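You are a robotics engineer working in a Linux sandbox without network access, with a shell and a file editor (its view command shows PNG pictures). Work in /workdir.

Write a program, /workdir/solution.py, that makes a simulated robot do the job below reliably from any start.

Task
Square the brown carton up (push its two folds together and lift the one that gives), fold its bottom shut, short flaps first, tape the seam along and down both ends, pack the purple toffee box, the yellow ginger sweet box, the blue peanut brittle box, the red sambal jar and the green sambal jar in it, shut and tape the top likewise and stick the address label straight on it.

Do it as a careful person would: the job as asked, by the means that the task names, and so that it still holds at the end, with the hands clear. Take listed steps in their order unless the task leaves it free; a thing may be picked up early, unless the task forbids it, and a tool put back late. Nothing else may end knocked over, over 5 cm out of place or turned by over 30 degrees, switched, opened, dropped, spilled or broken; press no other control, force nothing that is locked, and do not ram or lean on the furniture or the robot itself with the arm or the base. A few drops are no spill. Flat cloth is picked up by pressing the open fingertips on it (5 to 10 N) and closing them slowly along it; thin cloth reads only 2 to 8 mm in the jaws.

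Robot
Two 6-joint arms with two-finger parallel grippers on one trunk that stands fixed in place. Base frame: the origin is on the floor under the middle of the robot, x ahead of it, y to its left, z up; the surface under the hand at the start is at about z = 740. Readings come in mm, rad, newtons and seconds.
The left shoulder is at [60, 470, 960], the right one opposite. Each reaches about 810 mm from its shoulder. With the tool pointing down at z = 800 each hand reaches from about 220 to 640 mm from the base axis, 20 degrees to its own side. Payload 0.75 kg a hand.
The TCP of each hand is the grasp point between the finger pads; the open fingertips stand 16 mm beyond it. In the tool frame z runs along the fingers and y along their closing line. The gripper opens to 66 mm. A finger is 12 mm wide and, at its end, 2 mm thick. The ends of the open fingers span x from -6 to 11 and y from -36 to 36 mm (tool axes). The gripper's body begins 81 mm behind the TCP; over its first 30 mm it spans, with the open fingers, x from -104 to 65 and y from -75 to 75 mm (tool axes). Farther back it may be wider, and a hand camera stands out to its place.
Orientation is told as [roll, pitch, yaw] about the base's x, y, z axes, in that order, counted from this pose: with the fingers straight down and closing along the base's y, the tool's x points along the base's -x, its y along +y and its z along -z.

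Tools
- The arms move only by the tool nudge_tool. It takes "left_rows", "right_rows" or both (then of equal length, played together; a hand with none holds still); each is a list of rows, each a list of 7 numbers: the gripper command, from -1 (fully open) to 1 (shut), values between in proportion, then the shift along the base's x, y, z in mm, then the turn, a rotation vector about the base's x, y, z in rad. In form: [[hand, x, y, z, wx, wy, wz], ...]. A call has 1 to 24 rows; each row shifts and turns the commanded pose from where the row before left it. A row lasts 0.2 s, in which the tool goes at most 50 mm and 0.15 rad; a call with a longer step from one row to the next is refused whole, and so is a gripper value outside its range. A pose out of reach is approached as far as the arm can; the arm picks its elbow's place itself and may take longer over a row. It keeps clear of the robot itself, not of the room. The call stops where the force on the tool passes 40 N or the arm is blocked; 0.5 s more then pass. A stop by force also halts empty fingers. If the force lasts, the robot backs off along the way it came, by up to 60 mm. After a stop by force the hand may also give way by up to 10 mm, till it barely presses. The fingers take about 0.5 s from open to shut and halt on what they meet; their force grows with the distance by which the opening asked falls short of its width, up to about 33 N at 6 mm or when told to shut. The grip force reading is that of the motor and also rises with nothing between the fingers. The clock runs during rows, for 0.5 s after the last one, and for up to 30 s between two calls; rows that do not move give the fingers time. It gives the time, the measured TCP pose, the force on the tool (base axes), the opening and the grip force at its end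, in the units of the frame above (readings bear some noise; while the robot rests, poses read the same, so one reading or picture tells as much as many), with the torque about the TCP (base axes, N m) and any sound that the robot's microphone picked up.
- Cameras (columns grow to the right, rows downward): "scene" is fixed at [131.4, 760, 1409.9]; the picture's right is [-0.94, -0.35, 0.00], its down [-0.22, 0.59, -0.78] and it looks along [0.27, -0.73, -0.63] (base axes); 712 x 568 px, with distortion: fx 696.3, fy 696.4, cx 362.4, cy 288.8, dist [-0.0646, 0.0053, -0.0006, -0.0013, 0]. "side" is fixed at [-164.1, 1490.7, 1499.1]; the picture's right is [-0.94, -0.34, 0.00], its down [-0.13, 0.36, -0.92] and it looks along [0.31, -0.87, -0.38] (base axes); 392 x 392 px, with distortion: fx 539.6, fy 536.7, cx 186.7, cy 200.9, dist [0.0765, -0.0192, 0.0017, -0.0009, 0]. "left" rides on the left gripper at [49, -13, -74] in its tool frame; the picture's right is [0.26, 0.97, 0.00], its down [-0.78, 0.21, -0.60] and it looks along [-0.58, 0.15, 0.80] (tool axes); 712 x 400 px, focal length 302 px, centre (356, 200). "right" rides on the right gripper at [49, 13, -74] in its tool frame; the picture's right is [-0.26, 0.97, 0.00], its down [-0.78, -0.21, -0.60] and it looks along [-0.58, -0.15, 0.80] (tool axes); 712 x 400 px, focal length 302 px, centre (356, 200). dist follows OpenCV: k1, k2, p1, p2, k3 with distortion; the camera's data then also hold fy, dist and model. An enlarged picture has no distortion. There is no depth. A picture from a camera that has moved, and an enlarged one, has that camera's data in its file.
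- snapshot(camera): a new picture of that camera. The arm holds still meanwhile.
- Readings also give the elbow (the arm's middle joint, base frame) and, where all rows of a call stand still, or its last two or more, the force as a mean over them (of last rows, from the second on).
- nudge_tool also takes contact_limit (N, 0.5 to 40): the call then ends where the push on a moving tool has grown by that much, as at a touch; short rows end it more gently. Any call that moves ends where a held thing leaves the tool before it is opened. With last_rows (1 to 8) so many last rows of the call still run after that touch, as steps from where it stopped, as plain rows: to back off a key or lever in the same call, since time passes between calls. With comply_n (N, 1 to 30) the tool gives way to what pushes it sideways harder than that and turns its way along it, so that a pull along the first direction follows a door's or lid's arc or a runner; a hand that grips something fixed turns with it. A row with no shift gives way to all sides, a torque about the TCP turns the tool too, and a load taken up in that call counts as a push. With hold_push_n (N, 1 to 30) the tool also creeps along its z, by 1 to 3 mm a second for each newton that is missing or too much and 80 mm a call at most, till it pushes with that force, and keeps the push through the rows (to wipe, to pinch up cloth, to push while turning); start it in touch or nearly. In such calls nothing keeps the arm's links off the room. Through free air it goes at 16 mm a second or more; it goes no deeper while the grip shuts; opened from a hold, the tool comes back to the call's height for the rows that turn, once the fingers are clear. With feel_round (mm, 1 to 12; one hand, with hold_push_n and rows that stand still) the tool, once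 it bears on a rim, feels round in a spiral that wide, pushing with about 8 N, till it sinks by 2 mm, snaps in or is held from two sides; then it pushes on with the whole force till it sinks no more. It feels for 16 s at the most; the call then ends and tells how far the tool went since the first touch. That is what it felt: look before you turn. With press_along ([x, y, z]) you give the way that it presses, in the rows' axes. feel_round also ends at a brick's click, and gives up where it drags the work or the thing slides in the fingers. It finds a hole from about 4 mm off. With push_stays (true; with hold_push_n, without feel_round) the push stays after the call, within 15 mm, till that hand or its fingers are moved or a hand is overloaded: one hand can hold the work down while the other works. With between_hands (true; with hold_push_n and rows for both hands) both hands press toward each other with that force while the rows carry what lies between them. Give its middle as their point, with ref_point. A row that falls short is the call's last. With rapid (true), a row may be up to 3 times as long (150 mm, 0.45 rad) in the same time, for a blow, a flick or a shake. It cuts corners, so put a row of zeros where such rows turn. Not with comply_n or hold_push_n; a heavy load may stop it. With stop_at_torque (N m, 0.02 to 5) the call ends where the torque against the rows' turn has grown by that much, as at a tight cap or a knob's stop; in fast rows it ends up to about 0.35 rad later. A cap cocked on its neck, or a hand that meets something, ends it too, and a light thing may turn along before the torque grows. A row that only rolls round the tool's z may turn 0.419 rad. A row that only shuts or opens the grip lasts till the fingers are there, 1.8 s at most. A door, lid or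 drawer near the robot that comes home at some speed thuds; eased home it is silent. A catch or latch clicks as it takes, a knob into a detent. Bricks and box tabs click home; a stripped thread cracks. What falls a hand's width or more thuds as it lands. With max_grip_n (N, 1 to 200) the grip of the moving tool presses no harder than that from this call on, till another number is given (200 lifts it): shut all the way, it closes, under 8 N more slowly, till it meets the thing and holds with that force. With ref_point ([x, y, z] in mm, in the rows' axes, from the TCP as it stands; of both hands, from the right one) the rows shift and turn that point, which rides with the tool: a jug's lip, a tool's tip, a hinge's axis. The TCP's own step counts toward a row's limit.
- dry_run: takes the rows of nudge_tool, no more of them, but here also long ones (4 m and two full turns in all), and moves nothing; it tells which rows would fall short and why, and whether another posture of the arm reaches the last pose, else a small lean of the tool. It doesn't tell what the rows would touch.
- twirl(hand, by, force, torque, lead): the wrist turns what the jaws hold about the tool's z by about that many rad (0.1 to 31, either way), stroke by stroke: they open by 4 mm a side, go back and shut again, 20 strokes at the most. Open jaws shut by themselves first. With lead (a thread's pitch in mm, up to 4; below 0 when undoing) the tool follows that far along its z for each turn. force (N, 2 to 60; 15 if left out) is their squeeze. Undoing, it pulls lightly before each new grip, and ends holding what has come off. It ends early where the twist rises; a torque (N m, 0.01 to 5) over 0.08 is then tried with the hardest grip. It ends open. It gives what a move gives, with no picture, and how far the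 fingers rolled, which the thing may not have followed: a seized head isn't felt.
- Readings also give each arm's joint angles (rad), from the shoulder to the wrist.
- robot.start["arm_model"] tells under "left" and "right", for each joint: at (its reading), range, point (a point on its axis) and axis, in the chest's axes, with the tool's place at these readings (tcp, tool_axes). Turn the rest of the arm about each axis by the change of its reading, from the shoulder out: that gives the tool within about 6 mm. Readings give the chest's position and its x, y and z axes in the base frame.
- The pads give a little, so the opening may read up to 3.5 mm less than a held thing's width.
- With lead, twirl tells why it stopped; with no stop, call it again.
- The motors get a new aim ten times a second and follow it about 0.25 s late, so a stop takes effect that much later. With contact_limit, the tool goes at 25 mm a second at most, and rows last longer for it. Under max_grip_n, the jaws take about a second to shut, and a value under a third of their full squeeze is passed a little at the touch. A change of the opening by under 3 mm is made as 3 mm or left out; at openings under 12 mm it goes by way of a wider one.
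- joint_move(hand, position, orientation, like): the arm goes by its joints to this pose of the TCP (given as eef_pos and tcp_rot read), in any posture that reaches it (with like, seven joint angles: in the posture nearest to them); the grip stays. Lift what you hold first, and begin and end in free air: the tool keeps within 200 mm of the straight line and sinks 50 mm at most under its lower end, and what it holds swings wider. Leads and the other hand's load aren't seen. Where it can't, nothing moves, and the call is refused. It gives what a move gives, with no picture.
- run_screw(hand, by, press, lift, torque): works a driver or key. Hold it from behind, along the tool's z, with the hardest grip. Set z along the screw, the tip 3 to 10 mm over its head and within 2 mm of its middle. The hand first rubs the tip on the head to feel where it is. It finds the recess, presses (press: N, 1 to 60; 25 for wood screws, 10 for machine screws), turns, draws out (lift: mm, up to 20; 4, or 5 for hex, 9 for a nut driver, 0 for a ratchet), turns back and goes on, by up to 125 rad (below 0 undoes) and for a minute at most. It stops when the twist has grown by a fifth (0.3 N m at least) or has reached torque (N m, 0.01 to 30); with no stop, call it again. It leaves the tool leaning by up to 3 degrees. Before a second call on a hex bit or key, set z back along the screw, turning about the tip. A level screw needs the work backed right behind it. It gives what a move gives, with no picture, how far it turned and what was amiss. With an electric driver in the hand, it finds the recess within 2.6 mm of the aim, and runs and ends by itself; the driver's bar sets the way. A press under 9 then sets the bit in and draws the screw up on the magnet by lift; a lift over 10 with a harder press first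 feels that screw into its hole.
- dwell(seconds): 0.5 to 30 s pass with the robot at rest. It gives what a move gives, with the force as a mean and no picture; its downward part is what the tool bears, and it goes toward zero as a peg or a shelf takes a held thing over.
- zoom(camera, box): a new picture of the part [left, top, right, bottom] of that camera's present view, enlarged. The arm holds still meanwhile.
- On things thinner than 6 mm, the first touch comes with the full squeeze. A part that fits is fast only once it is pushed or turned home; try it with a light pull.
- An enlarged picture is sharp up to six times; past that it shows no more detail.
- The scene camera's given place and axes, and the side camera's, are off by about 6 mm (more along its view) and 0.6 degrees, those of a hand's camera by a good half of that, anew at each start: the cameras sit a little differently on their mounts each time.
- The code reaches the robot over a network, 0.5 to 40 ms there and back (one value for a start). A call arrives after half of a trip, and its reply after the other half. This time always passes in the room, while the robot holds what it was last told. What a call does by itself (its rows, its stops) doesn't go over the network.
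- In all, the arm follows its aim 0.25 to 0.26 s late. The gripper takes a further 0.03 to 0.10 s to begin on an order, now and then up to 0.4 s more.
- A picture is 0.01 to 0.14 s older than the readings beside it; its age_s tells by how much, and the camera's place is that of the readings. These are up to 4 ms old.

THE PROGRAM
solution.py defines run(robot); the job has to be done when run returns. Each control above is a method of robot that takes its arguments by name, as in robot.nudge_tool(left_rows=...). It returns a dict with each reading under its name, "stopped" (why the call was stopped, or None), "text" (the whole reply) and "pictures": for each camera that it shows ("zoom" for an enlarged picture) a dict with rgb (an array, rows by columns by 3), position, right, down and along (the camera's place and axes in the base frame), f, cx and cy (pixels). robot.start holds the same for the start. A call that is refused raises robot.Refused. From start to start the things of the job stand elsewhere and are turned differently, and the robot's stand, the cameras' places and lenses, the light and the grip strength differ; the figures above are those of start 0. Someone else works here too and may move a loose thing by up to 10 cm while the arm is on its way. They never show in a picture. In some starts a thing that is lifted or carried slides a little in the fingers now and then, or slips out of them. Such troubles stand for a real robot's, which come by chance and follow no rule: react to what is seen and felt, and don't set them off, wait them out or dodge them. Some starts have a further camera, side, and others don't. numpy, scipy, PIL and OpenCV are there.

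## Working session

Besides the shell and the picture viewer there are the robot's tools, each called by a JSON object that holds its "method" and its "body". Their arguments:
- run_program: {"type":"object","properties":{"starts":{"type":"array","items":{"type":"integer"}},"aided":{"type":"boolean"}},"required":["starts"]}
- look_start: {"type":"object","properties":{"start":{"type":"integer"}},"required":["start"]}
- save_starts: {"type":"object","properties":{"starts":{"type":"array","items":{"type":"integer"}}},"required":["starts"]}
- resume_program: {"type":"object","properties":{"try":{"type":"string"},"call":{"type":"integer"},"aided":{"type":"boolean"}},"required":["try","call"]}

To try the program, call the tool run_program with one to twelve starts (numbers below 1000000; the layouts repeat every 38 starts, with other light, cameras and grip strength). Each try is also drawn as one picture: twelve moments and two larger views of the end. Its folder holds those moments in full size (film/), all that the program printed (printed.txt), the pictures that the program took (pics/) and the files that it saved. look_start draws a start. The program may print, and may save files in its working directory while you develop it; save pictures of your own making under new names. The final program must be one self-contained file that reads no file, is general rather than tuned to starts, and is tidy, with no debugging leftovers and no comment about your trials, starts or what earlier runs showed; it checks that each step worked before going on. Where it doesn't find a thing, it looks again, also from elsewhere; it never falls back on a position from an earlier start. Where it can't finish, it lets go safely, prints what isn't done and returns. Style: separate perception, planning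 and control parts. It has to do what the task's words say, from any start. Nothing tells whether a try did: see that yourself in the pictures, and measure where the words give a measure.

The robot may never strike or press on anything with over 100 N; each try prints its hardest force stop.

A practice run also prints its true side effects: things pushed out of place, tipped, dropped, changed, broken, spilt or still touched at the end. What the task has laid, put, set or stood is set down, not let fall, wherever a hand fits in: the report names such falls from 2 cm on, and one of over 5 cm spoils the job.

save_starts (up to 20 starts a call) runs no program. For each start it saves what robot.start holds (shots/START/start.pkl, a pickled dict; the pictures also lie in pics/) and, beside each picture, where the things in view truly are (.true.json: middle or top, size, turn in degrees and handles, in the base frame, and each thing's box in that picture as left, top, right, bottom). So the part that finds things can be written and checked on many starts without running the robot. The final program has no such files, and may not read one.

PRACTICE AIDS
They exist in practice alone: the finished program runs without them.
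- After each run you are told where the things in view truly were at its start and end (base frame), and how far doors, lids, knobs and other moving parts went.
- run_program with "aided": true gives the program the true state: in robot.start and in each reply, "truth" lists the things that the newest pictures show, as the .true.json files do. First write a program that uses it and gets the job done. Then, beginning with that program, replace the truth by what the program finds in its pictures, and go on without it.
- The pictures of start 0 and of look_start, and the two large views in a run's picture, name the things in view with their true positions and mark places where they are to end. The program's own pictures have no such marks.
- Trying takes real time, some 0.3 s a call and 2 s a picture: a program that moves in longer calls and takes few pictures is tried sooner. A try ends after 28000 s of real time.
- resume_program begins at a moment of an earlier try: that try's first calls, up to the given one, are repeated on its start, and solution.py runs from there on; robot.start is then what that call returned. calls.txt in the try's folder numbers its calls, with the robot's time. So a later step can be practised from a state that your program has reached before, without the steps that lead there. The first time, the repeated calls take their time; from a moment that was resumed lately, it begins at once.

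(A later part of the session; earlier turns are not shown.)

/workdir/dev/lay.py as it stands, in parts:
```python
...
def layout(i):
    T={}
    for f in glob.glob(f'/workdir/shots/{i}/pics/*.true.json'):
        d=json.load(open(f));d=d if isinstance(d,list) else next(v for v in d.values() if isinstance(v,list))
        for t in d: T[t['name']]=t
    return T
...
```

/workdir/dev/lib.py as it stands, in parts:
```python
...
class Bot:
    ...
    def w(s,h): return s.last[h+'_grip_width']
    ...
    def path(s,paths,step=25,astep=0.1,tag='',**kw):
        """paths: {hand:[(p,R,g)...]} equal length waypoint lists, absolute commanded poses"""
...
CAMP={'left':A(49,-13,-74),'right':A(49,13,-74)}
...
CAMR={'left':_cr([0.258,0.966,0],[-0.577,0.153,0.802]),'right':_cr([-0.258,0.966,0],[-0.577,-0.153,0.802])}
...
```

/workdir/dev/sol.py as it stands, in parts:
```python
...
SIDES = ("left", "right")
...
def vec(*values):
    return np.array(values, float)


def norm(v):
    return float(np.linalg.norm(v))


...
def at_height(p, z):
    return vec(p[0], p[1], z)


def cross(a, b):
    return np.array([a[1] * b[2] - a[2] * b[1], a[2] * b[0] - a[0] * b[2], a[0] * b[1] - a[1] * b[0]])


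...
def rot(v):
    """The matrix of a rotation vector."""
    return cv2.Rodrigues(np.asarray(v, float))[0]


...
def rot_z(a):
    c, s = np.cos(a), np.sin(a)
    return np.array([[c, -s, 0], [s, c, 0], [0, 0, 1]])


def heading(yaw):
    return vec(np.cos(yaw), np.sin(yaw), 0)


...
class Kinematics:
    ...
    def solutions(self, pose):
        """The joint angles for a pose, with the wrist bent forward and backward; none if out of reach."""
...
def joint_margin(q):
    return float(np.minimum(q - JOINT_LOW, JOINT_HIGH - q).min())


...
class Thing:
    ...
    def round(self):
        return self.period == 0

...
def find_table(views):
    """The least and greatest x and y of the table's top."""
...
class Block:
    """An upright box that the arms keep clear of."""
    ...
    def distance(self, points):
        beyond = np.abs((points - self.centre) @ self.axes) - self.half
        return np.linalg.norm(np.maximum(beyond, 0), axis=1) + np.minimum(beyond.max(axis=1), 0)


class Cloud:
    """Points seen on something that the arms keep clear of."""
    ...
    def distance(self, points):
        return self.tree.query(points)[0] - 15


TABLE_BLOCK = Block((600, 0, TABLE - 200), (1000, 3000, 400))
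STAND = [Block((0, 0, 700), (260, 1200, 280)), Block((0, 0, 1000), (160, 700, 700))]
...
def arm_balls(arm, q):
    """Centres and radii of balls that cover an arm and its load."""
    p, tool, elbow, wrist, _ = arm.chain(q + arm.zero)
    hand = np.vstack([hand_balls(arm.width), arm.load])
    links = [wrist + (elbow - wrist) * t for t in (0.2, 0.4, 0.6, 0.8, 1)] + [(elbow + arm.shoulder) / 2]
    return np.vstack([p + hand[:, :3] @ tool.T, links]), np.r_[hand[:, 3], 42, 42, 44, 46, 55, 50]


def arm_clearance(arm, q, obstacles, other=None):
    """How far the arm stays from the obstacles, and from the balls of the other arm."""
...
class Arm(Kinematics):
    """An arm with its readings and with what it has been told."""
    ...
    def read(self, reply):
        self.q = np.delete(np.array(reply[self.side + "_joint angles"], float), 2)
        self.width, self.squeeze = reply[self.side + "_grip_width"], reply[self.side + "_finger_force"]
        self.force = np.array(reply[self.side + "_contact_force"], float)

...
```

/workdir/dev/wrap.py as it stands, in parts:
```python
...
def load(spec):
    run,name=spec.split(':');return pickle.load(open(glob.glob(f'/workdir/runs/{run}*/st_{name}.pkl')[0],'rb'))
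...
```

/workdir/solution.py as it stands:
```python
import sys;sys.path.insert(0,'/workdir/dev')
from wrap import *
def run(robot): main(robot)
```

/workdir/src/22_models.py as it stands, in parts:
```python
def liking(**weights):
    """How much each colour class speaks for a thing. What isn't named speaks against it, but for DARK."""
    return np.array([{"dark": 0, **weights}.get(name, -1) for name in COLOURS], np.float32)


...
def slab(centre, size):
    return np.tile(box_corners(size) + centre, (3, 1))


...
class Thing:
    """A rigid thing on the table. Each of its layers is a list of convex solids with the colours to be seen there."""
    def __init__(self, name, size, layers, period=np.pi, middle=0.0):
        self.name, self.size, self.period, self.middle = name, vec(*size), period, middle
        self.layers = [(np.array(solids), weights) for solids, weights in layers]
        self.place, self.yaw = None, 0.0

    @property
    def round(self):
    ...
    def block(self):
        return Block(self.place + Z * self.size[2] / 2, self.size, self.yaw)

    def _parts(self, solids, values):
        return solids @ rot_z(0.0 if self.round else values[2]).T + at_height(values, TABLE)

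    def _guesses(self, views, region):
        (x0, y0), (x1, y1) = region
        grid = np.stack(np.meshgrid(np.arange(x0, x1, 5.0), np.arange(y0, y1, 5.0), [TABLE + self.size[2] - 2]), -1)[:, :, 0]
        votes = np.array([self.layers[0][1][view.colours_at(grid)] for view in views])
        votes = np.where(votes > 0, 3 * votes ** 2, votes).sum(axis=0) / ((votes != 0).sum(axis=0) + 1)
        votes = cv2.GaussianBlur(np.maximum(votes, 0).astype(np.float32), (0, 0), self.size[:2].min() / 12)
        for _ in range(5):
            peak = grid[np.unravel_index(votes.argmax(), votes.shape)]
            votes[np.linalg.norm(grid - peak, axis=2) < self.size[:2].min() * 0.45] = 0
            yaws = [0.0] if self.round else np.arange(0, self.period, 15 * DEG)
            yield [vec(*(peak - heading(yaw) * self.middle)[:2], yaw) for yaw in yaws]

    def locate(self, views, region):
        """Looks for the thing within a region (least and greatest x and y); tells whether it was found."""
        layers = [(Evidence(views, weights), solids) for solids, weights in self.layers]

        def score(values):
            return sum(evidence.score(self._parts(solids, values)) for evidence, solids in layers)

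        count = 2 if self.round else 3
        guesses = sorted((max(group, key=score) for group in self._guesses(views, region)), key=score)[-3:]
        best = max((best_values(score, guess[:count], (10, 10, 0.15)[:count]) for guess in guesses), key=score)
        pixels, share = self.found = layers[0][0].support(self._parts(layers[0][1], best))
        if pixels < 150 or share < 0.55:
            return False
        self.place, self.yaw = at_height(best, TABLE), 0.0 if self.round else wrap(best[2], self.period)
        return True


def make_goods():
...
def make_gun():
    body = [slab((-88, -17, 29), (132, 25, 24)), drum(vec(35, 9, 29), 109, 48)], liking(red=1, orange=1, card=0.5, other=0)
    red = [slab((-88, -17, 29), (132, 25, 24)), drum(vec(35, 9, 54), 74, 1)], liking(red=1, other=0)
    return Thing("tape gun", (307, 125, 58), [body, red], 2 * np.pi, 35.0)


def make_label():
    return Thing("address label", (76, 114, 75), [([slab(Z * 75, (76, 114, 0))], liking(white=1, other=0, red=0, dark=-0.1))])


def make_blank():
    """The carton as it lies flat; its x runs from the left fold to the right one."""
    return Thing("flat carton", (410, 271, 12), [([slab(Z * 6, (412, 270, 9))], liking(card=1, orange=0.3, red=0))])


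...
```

```bash
cd /workdir; for r in 016 022 025 026 027; do echo "#### $r"; cat runs/${r}_start*/solution.py | cut -c1-200 | head -60; tail -25 runs/${r}_start*/log.txt | cut -c1-130; done 2>/dev/null | head -230
```

```text
#### 016
import sys;sys.path.insert(0,'/workdir/dev')
from lib import *
def run(robot):
    logto()
    b=Bot(robot);cam=b.snap('scene')
    c=b.truth['brown carton'];C=A(*c['centre']);u=Rz(c['yaw']*D)@A(1,0,0);v=np.cross(Z,u)
    def pic(): b.zoom_at('scene',C+Z*60,260,cam);b.carton()
    b.rel('left',-u*20+Z*60);b.rel('left',-u*120+Z*120);b.carton()
    arc=lambda t:170*(u*np.cos(t*D)+Z*np.sin(t*D))
    t0=81
    for th in (90,100,110,120,130,140,150):
        b.rel('right',arc(th)-arc(t0),step=8);t0=th;b.carton()
        if th in (110,150):pic()
    for th in (140,130,120,110,100):
        b.rel('right',arc(th)-arc(t0)+Z*4,step=8);t0=th;b.carton()
    b.rel('right',u*60+Z*40,step=8);pic()
    b.take(robot.dwell(seconds=20));pic()
 t=24.5 | r p=[416.7 -83.1 904.7] dp=[ -4.7  -2.6 -19.3] dR=[-2.1  1.   1. ] F=[-1.4 -2.3  0.5] w=66.0/0
   carton [427.0, 24.0, 742.0] -82.0 0 wall 102 bot LRFB 0 2 ?~ 0 top -0 0 ?~ 0~
   carton [427.0, 24.0, 742.0] -82.0 0 wall 102 bot LRFB 0 2 ?~ 0 top -0 0 ?~ 0~
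 t=25.8 | r p=[413.  -56.9 891.8] dp=[ -3.7  -2.9 -19.7] dR=[-2.1  1.   0.9] F=[-2.  -3.4  1.3] w=66.0/0
   carton [429.0, 39.0, 742.0] -82.0 0 wall 108 bot LRFB 1 2 ?~ 0 top 0 0 ?~ 0~
 t=27.1 | r p=[409.7 -33.2 876.7] dp=[ -2.8  -3.1 -17.8] dR=[-2.   0.7  0.9] F=[-1.7 -3.8  1.4] w=66.0/0
   carton [429.0, 46.0, 742.0] -83.0 0 wall 118 bot LRFB 1 2 1 0 top 0~ 0 ?~ 0~
 t=28.5 | r p=[405.5 -11.7 855.8] dp=[ -3.4  -2.2 -17.8] dR=[-2.1  0.5  1. ] F=[-2.3 -2.7  2. ] w=66.0/0
   carton [429.0, 43.0, 744.0] -84.0 1 wall 134 bot LRFB 1 1 0 0 top 0~ 0 ?~ 0~
 t=29.8 | r p=[411.2   7.3 852.2] dp=[5.3 0.  2.9] dR=[-0.1 -0.1  0.1] F=[-4.1 -9.4 17.7] w=66.0/0
   carton [435.0, 59.0, 742.0] -84.0 0 wall 135 bot LRFB 2 2 -0 0 top 0~ 0 ?~ 0~
   carton [435.0, 59.0, 742.0] -84.0 0 wall 135 bot LRFB 2 2 -0 0 top 0~ 0 ?~ 0~
 t=31.3 | r p=[400.9  -5.7 846.9] dp=[ -8.    3.8 -30.7] dR=[-2.6  1.2  1.5] F=[ 2.6  1.7 -0.5] w=66.0/0
   carton [434.0, 60.0, 742.0] -85.0 0 wall 133 bot LRFB 1 2 0 0 top 0~ 0 ?~ 0~
 t=32.9 | r p=[404.2 -25.  872.7] dp=[ -8.3   5.1 -29.8] dR=[-2.5  1.5  1.3] F=[ 2.4  2.6 -1.6] w=66.0/0
   carton [434.0, 68.0, 742.0] -85.0 0 wall 114 bot LRFB 1 2 0 0 top 0~ 0 ?~ 0~
 t=34.4 | r p=[408.8 -47.9 894.8] dp=[ -7.9   6.1 -28.7] dR=[-2.4  1.5  1.3] F=[ 2.9  1.7 -1.3] w=66.0/0
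   carton [434.0, 68.0, 742.0] -85.0 0 wall 101 bot LRFB 1 2 0~ 0 top 1 0 ?~ 0~
 t=35.7 | r p=[415.3 -74.6 912.3] dp=[ -6.1   5.9 -27.7] dR=[-2.4  1.4  1.3] F=[ 2.5  2.  -0.8] w=66.0/0
   carton [434.0, 68.0, 742.0] -85.0 0 wall 89 bot LRFB 1 2 0~ 0 top 1 0 ?~ 0~
 t=37.0 | r p=[ 420.  -102.2  925. ] dp=[ -6.4   6.4 -26.7] dR=[-2.4  1.5  1.4] F=[ 3.3  2.1 -1. ] w=66.0/0
   carton [434.0, 68.0, 742.0] -85.0 0 wall 82 bot LRFB 1 2 0~ 0 top 1 0 ?~ 0~
 t=39.5 | r p=[ 430.9 -160.1  966.6] dp=[ -5.9   7.6 -25.1] dR=[-1.9  1.7  1.4] F=[3.7 1.8 0.1] w=66.0/0
   carton [434.0, 68.0, 742.0] -85.0 0 wall 81 bot LRFB 1 2 0~ 0 top 1 0 ?~ 0~
   carton [434.0, 68.0, 742.0] -85.0 0 wall 81 bot LRFB 1 2 0~ 0 top 1 0 ?~ 0~
#### 022
import sys;sys.path.insert(0,'/workdir/dev')
from lib import *
import pickle
def run(robot):
    b=boot(robot);cam=robot.start['pictures']['scene'];b.quiet=True
    for el,er,hz,sq in ((73,56,2,25),(73,56,5,25),(73,56,7,25),(73,56,9,25),(73,56,7,14),(73,72,2,25),(73,72,8,25),(73,56,2,8),(85,56,7,25),(60,56,7,25),(73,45,2,20)):
        b.snap('scene')
        c=b.truth['brown carton'];C=A(*c['centre']);u=Rz(c['yaw']*D)@A(1,0,0);v=np.cross(Z,u)
        RL=frame(u*np.cos(el*D)-Z*np.sin(el*D),x=-u);z=-u*np.cos(er*D)-Z*np.sin(er*D)
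        RR=frame(z,x=-v)
        low=RR[:,1]*np.sign(RR[:,1]@u)*33
        L=C-u*140;L[2]=745;Rr=C+u*313;Rr[2]=745
        jgo(b,{'left':(tip2tcp(L+Z*60,RL),RL),'right':(tip2tcp(Rr+Z*60,RR)-low,RR)})
        settle(b,{'left':(tip2tcp(L+Z*15,RL),RL),'right':(tip2tcp(Rr+Z*15,RR)-low,RR)},n=1)
        zl=land(b,'left');toz(b,'left',zl+1);b.rel('left',u*22);zl=land(b,'left',8)
        zr=land(b,'right');toz(b,'right',zr+hz)
        for i in range(30):
            f=b.F('right')@u
            if f>sq-1.5: break
            b.rel('right',-u*(4 if f<4 else 6)+Z*np.clip(zr+hz-b.p('right')[2]+(b.F('right')[2]*.3 if f>4 else 0),-2,2))
        o=f"{el} v{er} h{hz} sq{sq} C{C}:"
        for k in range(6):
            if k: b.rel('right',Z*7-u*np.clip(sq-b.F('right')@u,-4,4))
            b.snap('scene');T=b.truth;th=T['brown carton left wall']['now']
            o+=f" [z{b.p('right')[2]-zr:.0f} F{b.F('right')@u:.0f},{b.F('right')[2]:.0f} t{T['brown carton']['tilt']} {th:.1f}]"
            if th>8: break
        print(o)
        b.path({'right':[(b.p('right')+u*15,None),(b.p('right')+u*22+Z*(zr+5-b.p('right')[2]),None)]},step=6)
        b.path({'left':[(b.cmd['left'][0]-u*20+Z*10,None),(b.cmd['left'][0]-u*30+Z*50,None)],'right':[(b.cmd['right'][0]+u*30,None),(b.cmd['right'][0]+u*30+Z*50,None)]})
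73 v56 h2 sq25 C[415.  35. 742.]: [z2 F25,0 t0 2.0] [z2 F22,-2 t0 2.0] [z4 F23,-2 t1 2.0] [z10 F24,-2 t2 2.0] [z25 F12,1 t9 2.0] [
73 v56 h5 sq25 C[423.  30. 758.]: [z4 F25,0 t1 2.2] [z4 F23,-1 t1 2.2] [z7 F23,-3 t1 3.1] [z13 F25,-2 t1 5.1] [z14 F1,0 t1 5.3] [z
73 v56 h7 sq25 C[433.  45. 742.]: [z7 F15,3 t0 2.0] [z8 F15,-1 t0 2.2] [z9 F15,-1 t0 2.7] [z11 F16,-2 t0 3.5] [z17 F16,-2 t0 5.4] 
73 v56 h9 sq25 C[453.  62. 742.]: [z11 F6,8 t2 2.0] [z12 F2,2 t2 2.0] [z13 F0,1 t1 2.0] [z16 F2,0 t1 2.0] [z19 F1,-1 t1 2.0] [z22 
73 v56 h7 sq14 C[459.  36. 742.]: [z8 F14,5 t0 2.0] [z8 F13,2 t0 2.0] [z7 F13,-1 t0 2.1] [z12 F14,-3 t0 3.5] [z19 F13,-2 t0 6.0] [
73 v72 h2 sq25 C[463.  42. 742.]: [z1 F10,0 t0 2.1] [z4 F10,-0 t1 2.1] [z6 F10,-1 t1 2.1] [z10 F12,-2 t1 2.1] [z14 F11,-1 t2 2.1] 
73 v72 h8 sq25 C[474.  54. 742.]: [z8 F2,0 t0 2.0] [z12 F1,-0 t0 2.0] [z17 F0,0 t0 2.0] [z22 F1,1 t0 2.0] [z28 F1,-1 t0 2.0] [z36 
73 v56 h2 sq8 C[474.  54. 742.]: [z2 F2,0 t0 2.0] [z4 F0,-0 t0 2.0] [z8 F1,-1 t0 2.0] [z11 F0,-2 t0 2.0] [z16 F0,-2 t0 2.0] [z20 F
85 v56 h7 sq25 C[474.  54. 742.]: [z7 F1,1 t0 2.0] [z8 F1,0 t0 2.0] [z12 F0,-1 t0 2.0] [z15 F0,-1 t0 2.0] [z21 F1,-1 t0 2.0] [z24 
60 v56 h7 sq25 C[473.  50. 742.]: [z7 F1,-0 t0 2.0] [z8 F1,-0 t0 2.0] [z12 F0,-0 t0 2.0] [z15 F-0,-1 t0 2.0] [z19 F0,-2 t0 2.0] [z
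73 v45 h2 sq20 C[477.  45. 742.]: [z2 F-1,2 t0 2.0] [z4 F1,-1 t0 2.0] [z7 F1,1 t0 2.0] [z10 F1,-2 t0 2.0] [z14 F-0,-2 t0 2.0] [z20
#### 025
import sys;sys.path.insert(0,'/workdir/dev')
from lib import *
def run(robot):
    b=boot(robot);b.quiet=True
    for el in (52,60):
      for n,(er,hz,sq) in enumerate(((66,2,22),(66,4,22),(66,6,22),(66,8,22),(66,6,14),(66,10,22))):
        b.snap('scene')
        c=b.truth['brown carton'];C=A(*c['centre']);u=Rz(c['yaw']*D)@A(1,0,0);v=np.cross(Z,u)
        RL=frame(u*np.cos(el*D)-Z*np.sin(el*D),x=-v);RR=frame(-u*np.cos(er*D)-Z*np.sin(er*D),x=-v)
        low=RR[:,1]*np.sign(RR[:,1]@u)*33
        L=C-u*135;L[2]=745;Rr=C+u*305;Rr[2]=745
        if n==0:
            b.g['left']=1;jgo(b,{'left':(tip2tcp(L+Z*60,RL),RL)});settle(b,{'left':(tip2tcp(L+Z*15,RL),RL)},n=1)
            zl=land(b,'left');toz(b,'left',zl+1);b.rel('left',u*18);zl=land(b,'left',8)
        jgo(b,{'right':(tip2tcp(Rr+Z*50,RR)-low,RR)});settle(b,{'right':(tip2tcp(Rr+Z*15,RR)-low,RR)},n=2)
        zr=land(b,'right');toz(b,'right',zr+hz);p0=b.p('right')
        for i in range(30):
            f=b.F('right')@u
            if f>sq-1.5 or (p0-b.p('right'))@u>50: break
            b.rel('right',-u*(4 if f<4 else 6)+Z*np.clip(zr+hz-b.p('right')[2]+(b.F('right')[2]*.3 if f>4 else 0),-2,2))
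        o=f"{el} h{hz} sq{sq} C{C}:"
        for k in range(6):
            if k: b.rel('right',Z*6-u*np.clip(sq-b.F('right')@u,-4,4))
            b.snap('scene');T=b.truth;th=T['brown carton left wall']['now']
            o+=f" [z{b.p('right')[2]-zr:.0f} F{b.F('right')@u:.0f} t{T['brown carton']['tilt']} {th:.1f}]"
            if th>4.5: break
        print(o)
        b.rel('right',-Z*6*k,step=6)
        b.path({'right':[(b.p('right')+u*15,None),(b.p('right')+u*25+Z*30,None)]},step=6)
      b.rel('left',-u*25+Z*40)
52 h2 sq22 C[365. 135. 742.]: [z-1 F24 t0 2.1] [z-0 F20 t0 2.1] [z1 F19 t0 2.1] [z2 F19 t1 2.1] [z7 F21 t0 5.5]
52 h4 sq22 C[374. 140. 742.]: [z3 F22 t0 2.0] [z4 F20 t1 2.0] [z5 F18 t1 2.0] [z7 F21 t1 2.0] [z12 F21 t2 2.0] [z18 F20 t3 2.0]
52 h6 sq22 C[380. 140. 742.]: [z4 F21 t0 2.1] [z6 F20 t0 2.7] [z8 F20 t0 3.4] [z10 F20 t0 4.1] [z12 F19 t0 4.9]
52 h8 sq22 C[386. 141. 742.]: [z13 F13 t0 2.0] [z13 F7 t0 2.0] [z13 F2 t0 2.0] [z17 F2 t0 2.0] [z22 F2 t0 2.0] [z25 F2 t0 2.0]
52 h6 sq14 C[391. 131. 742.]: [z5 F14 t0 2.0] [z6 F11 t0 2.0] [z7 F12 t0 2.1] [z10 F12 t1 2.1] [z13 F12 t1 2.1] [z19 F12 t2 2.1]
52 h10 sq22 C[395. 142. 742.]: [z13 F8 t0 2.0] [z13 F3 t0 2.0] [z17 F3 t0 2.0] [z20 F2 t0 2.0] [z22 F2 t0 2.0] [z25 F2 t0 2.0]
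60 h2 sq22 C[398. 131. 742.]: [z1 F22 t0 2.0] [z2 F19 t0 2.0] [z5 F20 t1 2.0] [z6 F19 t1 2.0] [z9 F20 t1 2.0] [z15 F21 t2 2.0]
60 h4 sq22 C[411. 137. 742.]: [z3 F21 t0 2.0] [z5 F0 t0 2.0] [z5 F0 t0 2.0] [z9 F2 t0 2.0] [z12 F3 t1 2.0] [z14 F3 t1 2.0]
60 h6 sq22 C[424. 143. 742.]: [z6 F3 t0 2.0] [z9 F2 t0 2.0] [z15 F0 t0 2.0] [z18 F2 t0 2.0] [z23 F1 t0 2.0] [z28 F1 t0 2.0]
60 h8 sq22 C[424. 143. 742.]: [z12 F9 t0 2.0] [z12 F7 t0 2.0] [z12 F3 t0 2.0] [z16 F2 t0 2.0] [z20 F1 t0 2.0] [z26 F2 t0 2.0]
60 h6 sq14 C[427. 138. 742.]: [z6 F2 t0 2.0] [z10 F2 t0 2.0] [z14 F2 t0 2.0] [z20 F2 t0 2.0] [z24 F2 t0 2.0] [z30 F1 t0 2.0]
60 h10 sq22 C[427. 138. 742.]: [z10 F1 t0 2.0] [z11 F2 t0 2.0] [z16 F1 t0 2.0] [z23 F0 t0 2.0] [z28 F2 t0 2.0] [z33 F0 t0 2.0]
#### 026
import sys;sys.path.insert(0,'/workdir/dev')
from steps import *
def run(robot):
    b=boot(robot);square(b)
6 r171 F23,-2 L[ 1.5  4.1 -0.2] 10 C[423.  44. 748.] -87 t1 th2
24 r179 F18,2 L[ 3.   6.4 -0.1] 9 C[424.  47. 763.] -87 t9 th2
38 r194 F6,2 L[12.3  1.  -0.1] 15 C[432.  44. 777.] -88 t15 th2
47 r210 F8,2 L[18.5 -4.9 -0.2] 13 C[442.  41. 786.] -86 t21 th2
48 r214 F-1,-0 L[22.  -5.9 -0. ] -1 C[450.  41. 788.] -84 t21 th2
49 r217 F11,3 L[24.6 -6.  -0.5] 21 C[453.  40. 788.] -84 t22 th2
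58 r188 F-0,0 L[ 29.3 -12.   -0.3] -1 C[453.  23. 749.] -87 t3 th55
81 r177 F10,4 L[ 25.1 -56.1  -0.8] 10 C[457. -21. 743.] -83 t0 th84
81 r177 F10,4 L[ 25.1 -56.1  -0.8] 10 C[457. -21. 743.] -83 t0 th84
30 r194 F-1,-1 L[  -7.  -106.7   -0.1] 1 C[422. -71. 742.] -85 t0 th28
20 r132 F11,6 L[   0.1 -100.4   -0.5] 1 C[428. -64. 742.] -86 t0 th29
39 r133 F7,4 L[  1.6 -99.2  -0.6] 2 C[429. -64. 742.] -86 t0 th45
54 r138 F14,4 L[  1.9 -99.1  -0.7] 6 C[432. -64. 746.] -85 t2 th54
70 r152 F18,10 L[  2.  -99.   -0.7] 5 C[436. -63. 754.] -83 t5 th65
84 r172 F26,15 L[  3.7 -96.3  -0.4] 9 C[438. -60. 764.] -82 t10 th75
120 r146 F2,-0 L[ -8.8  40.8 169. ] -0 C[419.  81. 742.] -90 t0 th26
141 r141 F3,-0 L[ -9.  41. 169.] -2 C[419.  81. 742.] -90 t0 th26
86 r131 F-3,-0 L[ -9.3  41.6 169.2] -1 C[419.  81. 742.] -90 t0 th24
C[419.  81. 742.] -90 t0 th24 161.9620418548584
#### 027
import sys;sys.path.insert(0,'/workdir/dev')
from steps import *
def run(robot):
    b=boot(robot);b.show()
    for h in SH:
        c=b.snap(h);b.zoom_at(h,b.p(h)+b.R(h)[:,2]*14,22,c)
    c=b.snap('scene')
    for h in SH: b.zoom_at('scene',b.p(h)+b.R(h)[:,2]*14,40,c)
 t=37.4 | l p=[415.2 170.6 753.6] dp=[0. 0. 0.] dR=[0. 0. 0.] F=[-5.  11.6 10. ] w=0.0/23 | r p=[ 432.6 -250.8  771.1] dp=[0. 0. 0
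```

```bash
cd /workdir; cat dev/mksurvey.py | cut -c1-220 | head -50; python3 - <<'E'
import sys;sys.path.insert(0,'dev')
from wrap import *
import os;os.chdir('dev')
for s in (0,3,9,13,26,36):
    V,T,P=pickle.load(open(f'sv{s}.pkl','rb'));tb=find_table(V)
    m=(P[:,2]>760)&(P[:,0]>580)&(P[:,1]>-200)&(P[:,1]<450)&(P[:,0]<1000)
    lf=[t for n,t in T.items() if 'leaf' in n]
    print(s,tb,len(P),m.sum(),P[m].min(0),P[m].max(0),[(t['centre'],t['size'],t['yaw']) for t in lf],T['red tape gun']['centre'])
E
```

```text
for f in ('10_geometry','30_planning','40_control'): exec(open(f'/workdir/src/{f}.py').read())
import lib,pickle
np.set_printoptions(precision=2,suppress=True,linewidth=200)
rng=np.random.default_rng(2)
OB=[TABLE_BLOCK,*STAND,Block((760,55,800),(300,480,200)),Block((800,55,900),(260,480,240)),Block((500,0,770),(700,1500,100))]
gx,gy=np.meshgrid(np.arange(200,780,45.),np.arange(-760,660,45.));G=np.c_[gx.ravel(),gy.ravel(),0*gx.ravel()+740]
G=G[~((G[:,0]>630)&(abs(G[:,1]-55)<220))]
def cam(a,q,x):
    p,R=a.chain(q+x[:6])[:2];C=R@lib.CAMR[a.side];return p+R@lib.CAMP[a.side]+C@x[6:9],C@rot(x[9:12])
def see(P,C):
    d=(G-P)@C;u=356+301.5*d[:,0]/d[:,2];v=200+301.5*d[:,1]/d[:,2]
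    fing=MK[np.clip(v,0,399).astype(int),np.clip(u,0,711).astype(int)]==0
    return u,v,(d[:,2]>50)&(u>8)&(u<704)&(v>8)&(v<392)&~fing&(np.linalg.norm(d,axis=1)<520)
sig=np.r_[.15*DEG,[2*DEG]*5,[3]*3,[.4*DEG]*3,[.1*DEG]*6]
out={}
for side in SIDES:
    MK=cv2.imread('mask.png',0)[:,712*(side=='right'):][:,:712];print((MK>0).mean());a=Arm(side);a.width=66;sg=-a.sign;cands=[];work=[]
    while len(cands)<900 or len(work)<80:
        p=vec(rng.uniform(220,600),sg*rng.uniform(-100,680),rng.uniform(760,1120))
        R=rot(np.r_[rng.uniform(-.9,.9,2),0])@rot_z(rng.uniform(-3,3))@lib.R0;S=a.solutions((p,R))
        if not S or joint_margin(S[0])<.1 or abs(S[0][3])>1.7 or S[0][4]<.35: continue
        q=S[0]
        if p[2]<950 and sg*p[1]<480 and len(work)<80: work.append(q)
        pts,r=arm_balls(a,q)
        if arm_clearance(a,q,OB)<55 or (sg*pts[:,1]-r).min()<25: continue
        u,v,ok=see(*cam(a,q,np.zeros(12)))
        if ok.sum()<35: continue
        J=[]
        for k in range(12):
            x=np.zeros(12);x[k]=sig[k]*1e-3;P,C=cam(a,q,x);P0,C0=cam(a,q,0*x);d=(G-P0)@C0@C.T;H=P+d*((740-P[2])/d[:,2])[:,None];J.append((H-G)[:,:2]*1e3)
        J=np.stack(J,-1);J=np.concatenate([J,J[...,:6]*.05],-1)
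        w=ok*np.where((G[:,1]>-300)&(G[:,1]<380)&(G[:,0]<640),1,.05)/(np.linalg.norm(G-P0,axis=1)/302*1.2)**2
        cands.append((q,J,w))
    W=[]
    for q in work:
        f=lambda x:(lambda t:np.r_[t[0],t[1][:,2]*60,t[1][:,1]*60])(a.chain(q+x));W.append(np.column_stack([(f(np.eye(6)[k]*sig[k]*1e-3)-f(np.zeros(6)))*1e3 for k in range(6)]))
    W=np.vstack(W);zone=(sg*G[:,1]>-150)&(G[:,0]<(700 if side=='left' else 780))&(sg*G[:,1]<(600 if side=='left' else 640))
    def cost(ids):
        n=12+6*len(ids);H=np.eye(n);S=np.zeros((len(G),2,n));ws=np.zeros(len(G));cnt=np.zeros(len(G))
        for i,c in enumerate(ids):
            q,J,w=cands[c];ix=np.r_[0:12,12+6*i:18+6*i];H[np.ix_(ix,ix)]+=np.einsum('g,gai,gaj->ij',w,J,J);S[:,:,ix]+=J*w[:,None,None];ws+=w;cnt+=w>0
        k=ws>0;T=(S[k]/np.sqrt(ws[k])[:,None,None]).reshape(-1,n);H-=T.T@T;C=np.linalg.inv(H)[:6,:6]
        e=np.sqrt(np.trace(W@C@W.T)/len(work));cov=(np.maximum(4-cnt[zone],0)**2).mean()
        return e+cov*.8,e,cov
    ids=list(rng.choice(len(cands),12,replace=False))
    for it in range(2):
        for i in range(12):
            ids[i]=min(list(rng.choice(len(cands),200))+[ids[i]],key=lambda c:cost(ids[:i]+[c]+ids[i+1:])[0])
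        print(side,cost(ids))
    Q=[cands[c][0] for c in ids];home=vec(.4,.1,1.6,0,1.45,.4)
0 (array([ 185., -765.]), array([885., 575.])) 2095 257 [ 580.2 -175.3  760.4] [773.2 231.6 992. ] [([729.0, 0.0, 873.0], [420.0, 193.0, 265.0], -90.0)] [374.0, -471.0, 769.0]
3 (array([ 180., -770.]), array([880., 570.])) 2336 53 [ 610.9 -120.4  761.2] [759.9 186.4 918.2] [([740.0, 35.0, 873.0], [420.0, 193.0, 265.0], -85.0)] [457.0, -500.0, 769.0]
9 (array([ 170., -800.]), array([825., 525.])) 2150 79 [ 584.9 -174.8  761.4] [746.6 196.9 996.5] [([700.0, -12.0, 873.0], [420.0, 193.0, 265.0], -89.0)] [355.0, -433.0, 769.0]
13 (array([ 180., -805.]), array([875., 520.])) 1578 195 [ 613.4 -100.1  760. ] [ 780.8  223.1 1003.1] [([714.0, 31.0, 873.0], [420.0, 193.0, 265.0], -95.0)] [367.0, -561.0, 769.0]
26 (array([ 275., -670.]), array([975., 680.])) 2426 237 [621.3 -74.9 760.6] [863.3 388.8 989.1] [([829.0, 100.0, 873.0], [420.0, 193.0, 265.0], -90.0)] [474.0, -371.0, 769.0]
36 (array([ 235., -725.]), array([945., 655.])) 2242 295 [ 580.3 -142.2  760.4] [819.1 378.4 983.2] [] [439.0, -422.0, 769.0]
```

```bash
cd /workdir/dev; cat > mkwatch.py <<'E'
from wrap import *
import lib
np.set_printoptions(precision=2,suppress=True,linewidth=200)
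rng=np.random.default_rng(1)
OB=[TABLE_BLOCK,*STAND,Block((760,55,800),(300,480,200)),Block((800,55,900),(260,480,240)),Block((500,0,770),(700,1500,100)),Block((390,-30,835),(400,440,200))]
G=np.c_[rng.uniform(250,540,300),rng.uniform(-200,130,300),rng.uniform(740,930,300)];SC=vec(131,760,1410)
for side in SIDES:
    MK=cv2.imread('mask.png',0)[:,712*(side=='right'):][:,:712];a=Arm(side);a.width=66;sg=-a.sign;C=[]
    for i in range(60000):
        p=vec(rng.uniform(200,600),sg*rng.uniform(100,600),rng.uniform(850,1250))
        R=rot(np.r_[rng.uniform(-1.2,1.2,2),0])@rot_z(rng.uniform(-3,3))@lib.R0
        Cx=R@lib.CAMR[side];P=p+R@lib.CAMP[side];d=(G-P)@Cx;u=356+301.5*d[:,0]/d[:,2];v=200+301.5*d[:,1]/d[:,2]
        ok=(d[:,2]>50)&(u>8)&(u<704)&(v>8)&(v<392)&(MK[np.clip(v,0,399).astype(int),np.clip(u,0,711).astype(int)]==0)
        if ok.mean()<.6: continue
        S=a.solutions((p,R))
        if not S or joint_margin(S[0])<.1 or abs(S[0][3])>1.5 or S[0][4]<.35: continue
        q=S[0];pts,r=arm_balls(a,q)
        if arm_clearance(a,q,OB)<60 or (sg*pts[:,1]-r).min()<100: continue
        ray=(G-SC)/np.linalg.norm(G-SC,axis=1)[:,None];w=pts-SC;dist=np.linalg.norm(np.cross(ray[:,None],w[None]),axis=2);hid=(dist<r+8).any(1).mean()
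        C.append((ok.mean()-2*hid-norm(P-G.mean(0))/2500-.03*abs(q[5]),ok.mean(),hid,q,p,P,R[:,2],R[:,0]))
    C.sort(key=lambda c:-c[0])
    for c in C[:6]: print(side,f'{c[1]:.2f} {c[2]:.2f}',c[3],c[4].round(),c[5].round(),c[6],c[7])
E
python3 mkwatch.py
```

```text
left 0.96 0.01 [-0.32  0.74  0.78  0.5   1.67 -1.6 ] [598. 548. 981.] [ 568.  621. 1023.] [ 0.1  -0.47 -0.88] [-0.22  0.85 -0.48]
left 0.90 0.00 [ 0.16 -0.43  1.5   0.03  1.41 -1.21] [ 371.  413. 1244.] [ 311.  467. 1283.] [ 0.6  -0.13 -0.79] [-0.11  0.96 -0.24]
left 0.79 0.00 [ 0.15 -0.25  1.49 -0.07  1.25 -1.32] [ 448.  425. 1204.] [ 389.  475. 1250.] [ 0.61 -0.03 -0.79] [-0.07  0.99 -0.09]
left 0.79 0.00 [ 0.26 -0.5   1.83  0.22  0.69 -1.95] [ 420.  344. 1240.] [ 377.  419. 1265.] [ 0.83 -0.37 -0.42] [0.45 0.88 0.12]
left 0.82 0.04 [ 0.26 -0.23  1.63  1.07  1.97  1.41] [ 233.  256. 1217.] [ 261.  283. 1297.] [-0.51 -0.7  -0.5 ] [-0.4  -0.32  0.86]
left 0.87 0.03 [ 0.05 -0.1   1.3  -0.2   1.77 -2.66] [ 402.  492. 1182.] [ 425.  511. 1266.] [ 0.18  0.19 -0.97] [0.86 0.45 0.24]
right 0.92 0.00 [-0.64  0.56  1.54  1.48  1.51  1.4 ] [ 556. -592. 1011.] [ 538. -664. 1060.] [ 0.6   0.79 -0.11] [ 0.34 -0.12  0.93]
right 0.86 0.00 [-0.22 -0.22  1.68  0.11  1.77 -0.85] [ 331. -507. 1102.] [ 289. -536. 1175.] [-0.06  0.13 -0.99] [-0.8  -0.6  -0.03]
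right 0.92 0.00 [-0.5   0.64  1.    0.75  1.59 -1.98] [ 575. -595.  999.] [ 542. -676. 1018.] [ 0.26  0.63 -0.73] [-0.01 -0.76 -0.66]
right 0.86 0.00 [-0.63  0.29  2.02  0.15  1.88 -0.86] [ 232. -560.  929.] [ 240. -617.  998.] [-0.61  0.62 -0.49] [-0.78 -0.4   0.48]
right 0.94 0.00 [-0.5   0.48  0.78  0.73  1.68 -2.01] [ 564. -595. 1143.] [ 532. -675. 1168.] [ 0.43  0.52 -0.74] [ 0.22 -0.85 -0.47]
right 0.93 0.00 [-0.93  0.08  2.1   1.44  1.7   2.71] [ 393. -588. 1077.] [ 375. -674. 1058.] [ 0.68  0.73 -0.04] [ 0.71 -0.68 -0.18]
```

```bash
cd /workdir; python3 - <<'E'
p='src/22_models.py';s=open(p).read()
s=s.replace('''        self.place, self.yaw = None, 0.0

    @property''','''        self.place, self.yaw, self.level = None, 0.0, TABLE

    @property''')
s=s.replace("+ at_height(values, TABLE)","+ at_height(values, self.level)").replace("[TABLE + self.size[2] - 2]","[self.level + self.size[2] - 2]").replace("at_height(best, TABLE)","at_height(best, self.level)")
s=s.replace('''    def locate(self, views, region):
        """Looks for the thing within a region (least and greatest x and y); tells whether it was found."""
''','''    def locate(self, views, region=None):
        """Looks for the thing within a region (least and greatest x and y) or near its place; tells whether it is there."""
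        region = region or (self.place[:2] - 135, self.place[:2] + 135)
''')
s=s.replace('''    return Thing("address label", (76, 114, 75), [([slab(Z * 75, (76, 114, 0))], liking(white=1, other=0, red=0, dark=-0.1))])
''','''    sheet = [slab(Z * 75, (76, 114, 0))], liking(white=1, other=0, red=0, dark=-0.1)
    inner, outer = ([slab(Z * 75, (76 + rim, 114 + rim, 0))] for rim in (6, 50))
    white = 1.0 * (np.arange(len(COLOURS)) == WHITE)
    return Thing("address label", (76, 114, 75), [sheet, (inner, white), (outer, -white)])
''')
s+='''

class Workplace:
    """What is known of the table and the things on it."""

    def __init__(self):
        self.goods, self.gun, self.label, self.blank = make_goods(), make_gun(), make_label(), make_blank()
        self.low = self.high = self.clutter = self.carton = None

    @property
    def things(self):
        return self.goods + [self.gun, self.label] + [self.blank] * (self.carton is None)

    def find(self, views, things):
        """Looks all over the table; returns the things that were not found."""
        return [thing for thing in things if not thing.locate(views, (self.low, self.high))]

    def note_clutter(self, points):
        """Keeps those points above the table that belong to no known thing."""
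        points = points[(points[:, 2] > TABLE + 15) & (points[:, :2] > self.low).all(axis=1) & (points[:, :2] < self.high).all(axis=1)]
        points = points[np.min([thing.block().distance(points) for thing in self.things], axis=0) > 25]
        if len(points) > 4:
            points = points[cKDTree(points).query(points, 4)[0][:, 3] < 45]
            self.clutter = Cloud(np.vstack([points, points * (1, 1, 0.5) + Z * TABLE / 2])) if len(points) else None

    def feeder(self):
        """The label with the feeder that holds it out toward the robot."""
        behind = heading(self.label.yaw) * np.sign(heading(self.label.yaw) @ -Y)
        return Block(self.label.place + behind * 20 + Z * 38, (134, 120, 76), self.label.yaw)

    def obstacles(self, *but):
        things = [thing.block() for thing in self.things if thing not in but and thing is not self.label]
        others = [self.feeder() if self.label not in but else None, self.clutter, self.carton if self.carton not in but else None]
        return [TABLE_BLOCK] + STAND + things + [other for other in others if other is not None]
'''
open(p,'w').write(s)
E
python3 - <<'E'
import sys;sys.path.insert(0,'/workdir/dev')
from lay import *
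for i in (0,13,32,24):
    T=layout(i);print(i,[(n,t['centre'],t['size'],t['yaw']) for n,t in T.items() if 'label' in n])
print([layout(i)['address label']['yaw'] for i in range(38)])
E
```

```text
0 [('address label', [585.0, -350.0, 815.0], [76.0, 114.0, 0.0], -90.0)]
13 [('address label', [588.0, -410.0, 815.0], [76.0, 114.0, 0.0], -89.0), ('label feeder', [614.0, -409.0, 777.0], [120.0, 118.0, 75.0], -89.0)]
32 [('address label', [684.0, -312.0, 815.0], [76.0, 114.0, 0.0], -99.0)]
24 [('address label', [650.0, -203.0, 815.0], [76.0, 114.0, 0.0], -101.0)]
[-90.0, -116.0, -82.0, -113.0, -106.0, -97.0, -113.0, -120.0, -90.0, -126.0, -57.0, -123.0, -97.0, -89.0, -90.0, -56.0, -115.0, -58.0, -70.0, -57.0, -64.0, -90.0, -90.0, -60.0, -101.0, -90.0, -90.0, -90.0, -116.0, -90.0, -114.0, -123.0, -99.0, -76.0, -93.0, -107.0, -85.0, -81.0]
```

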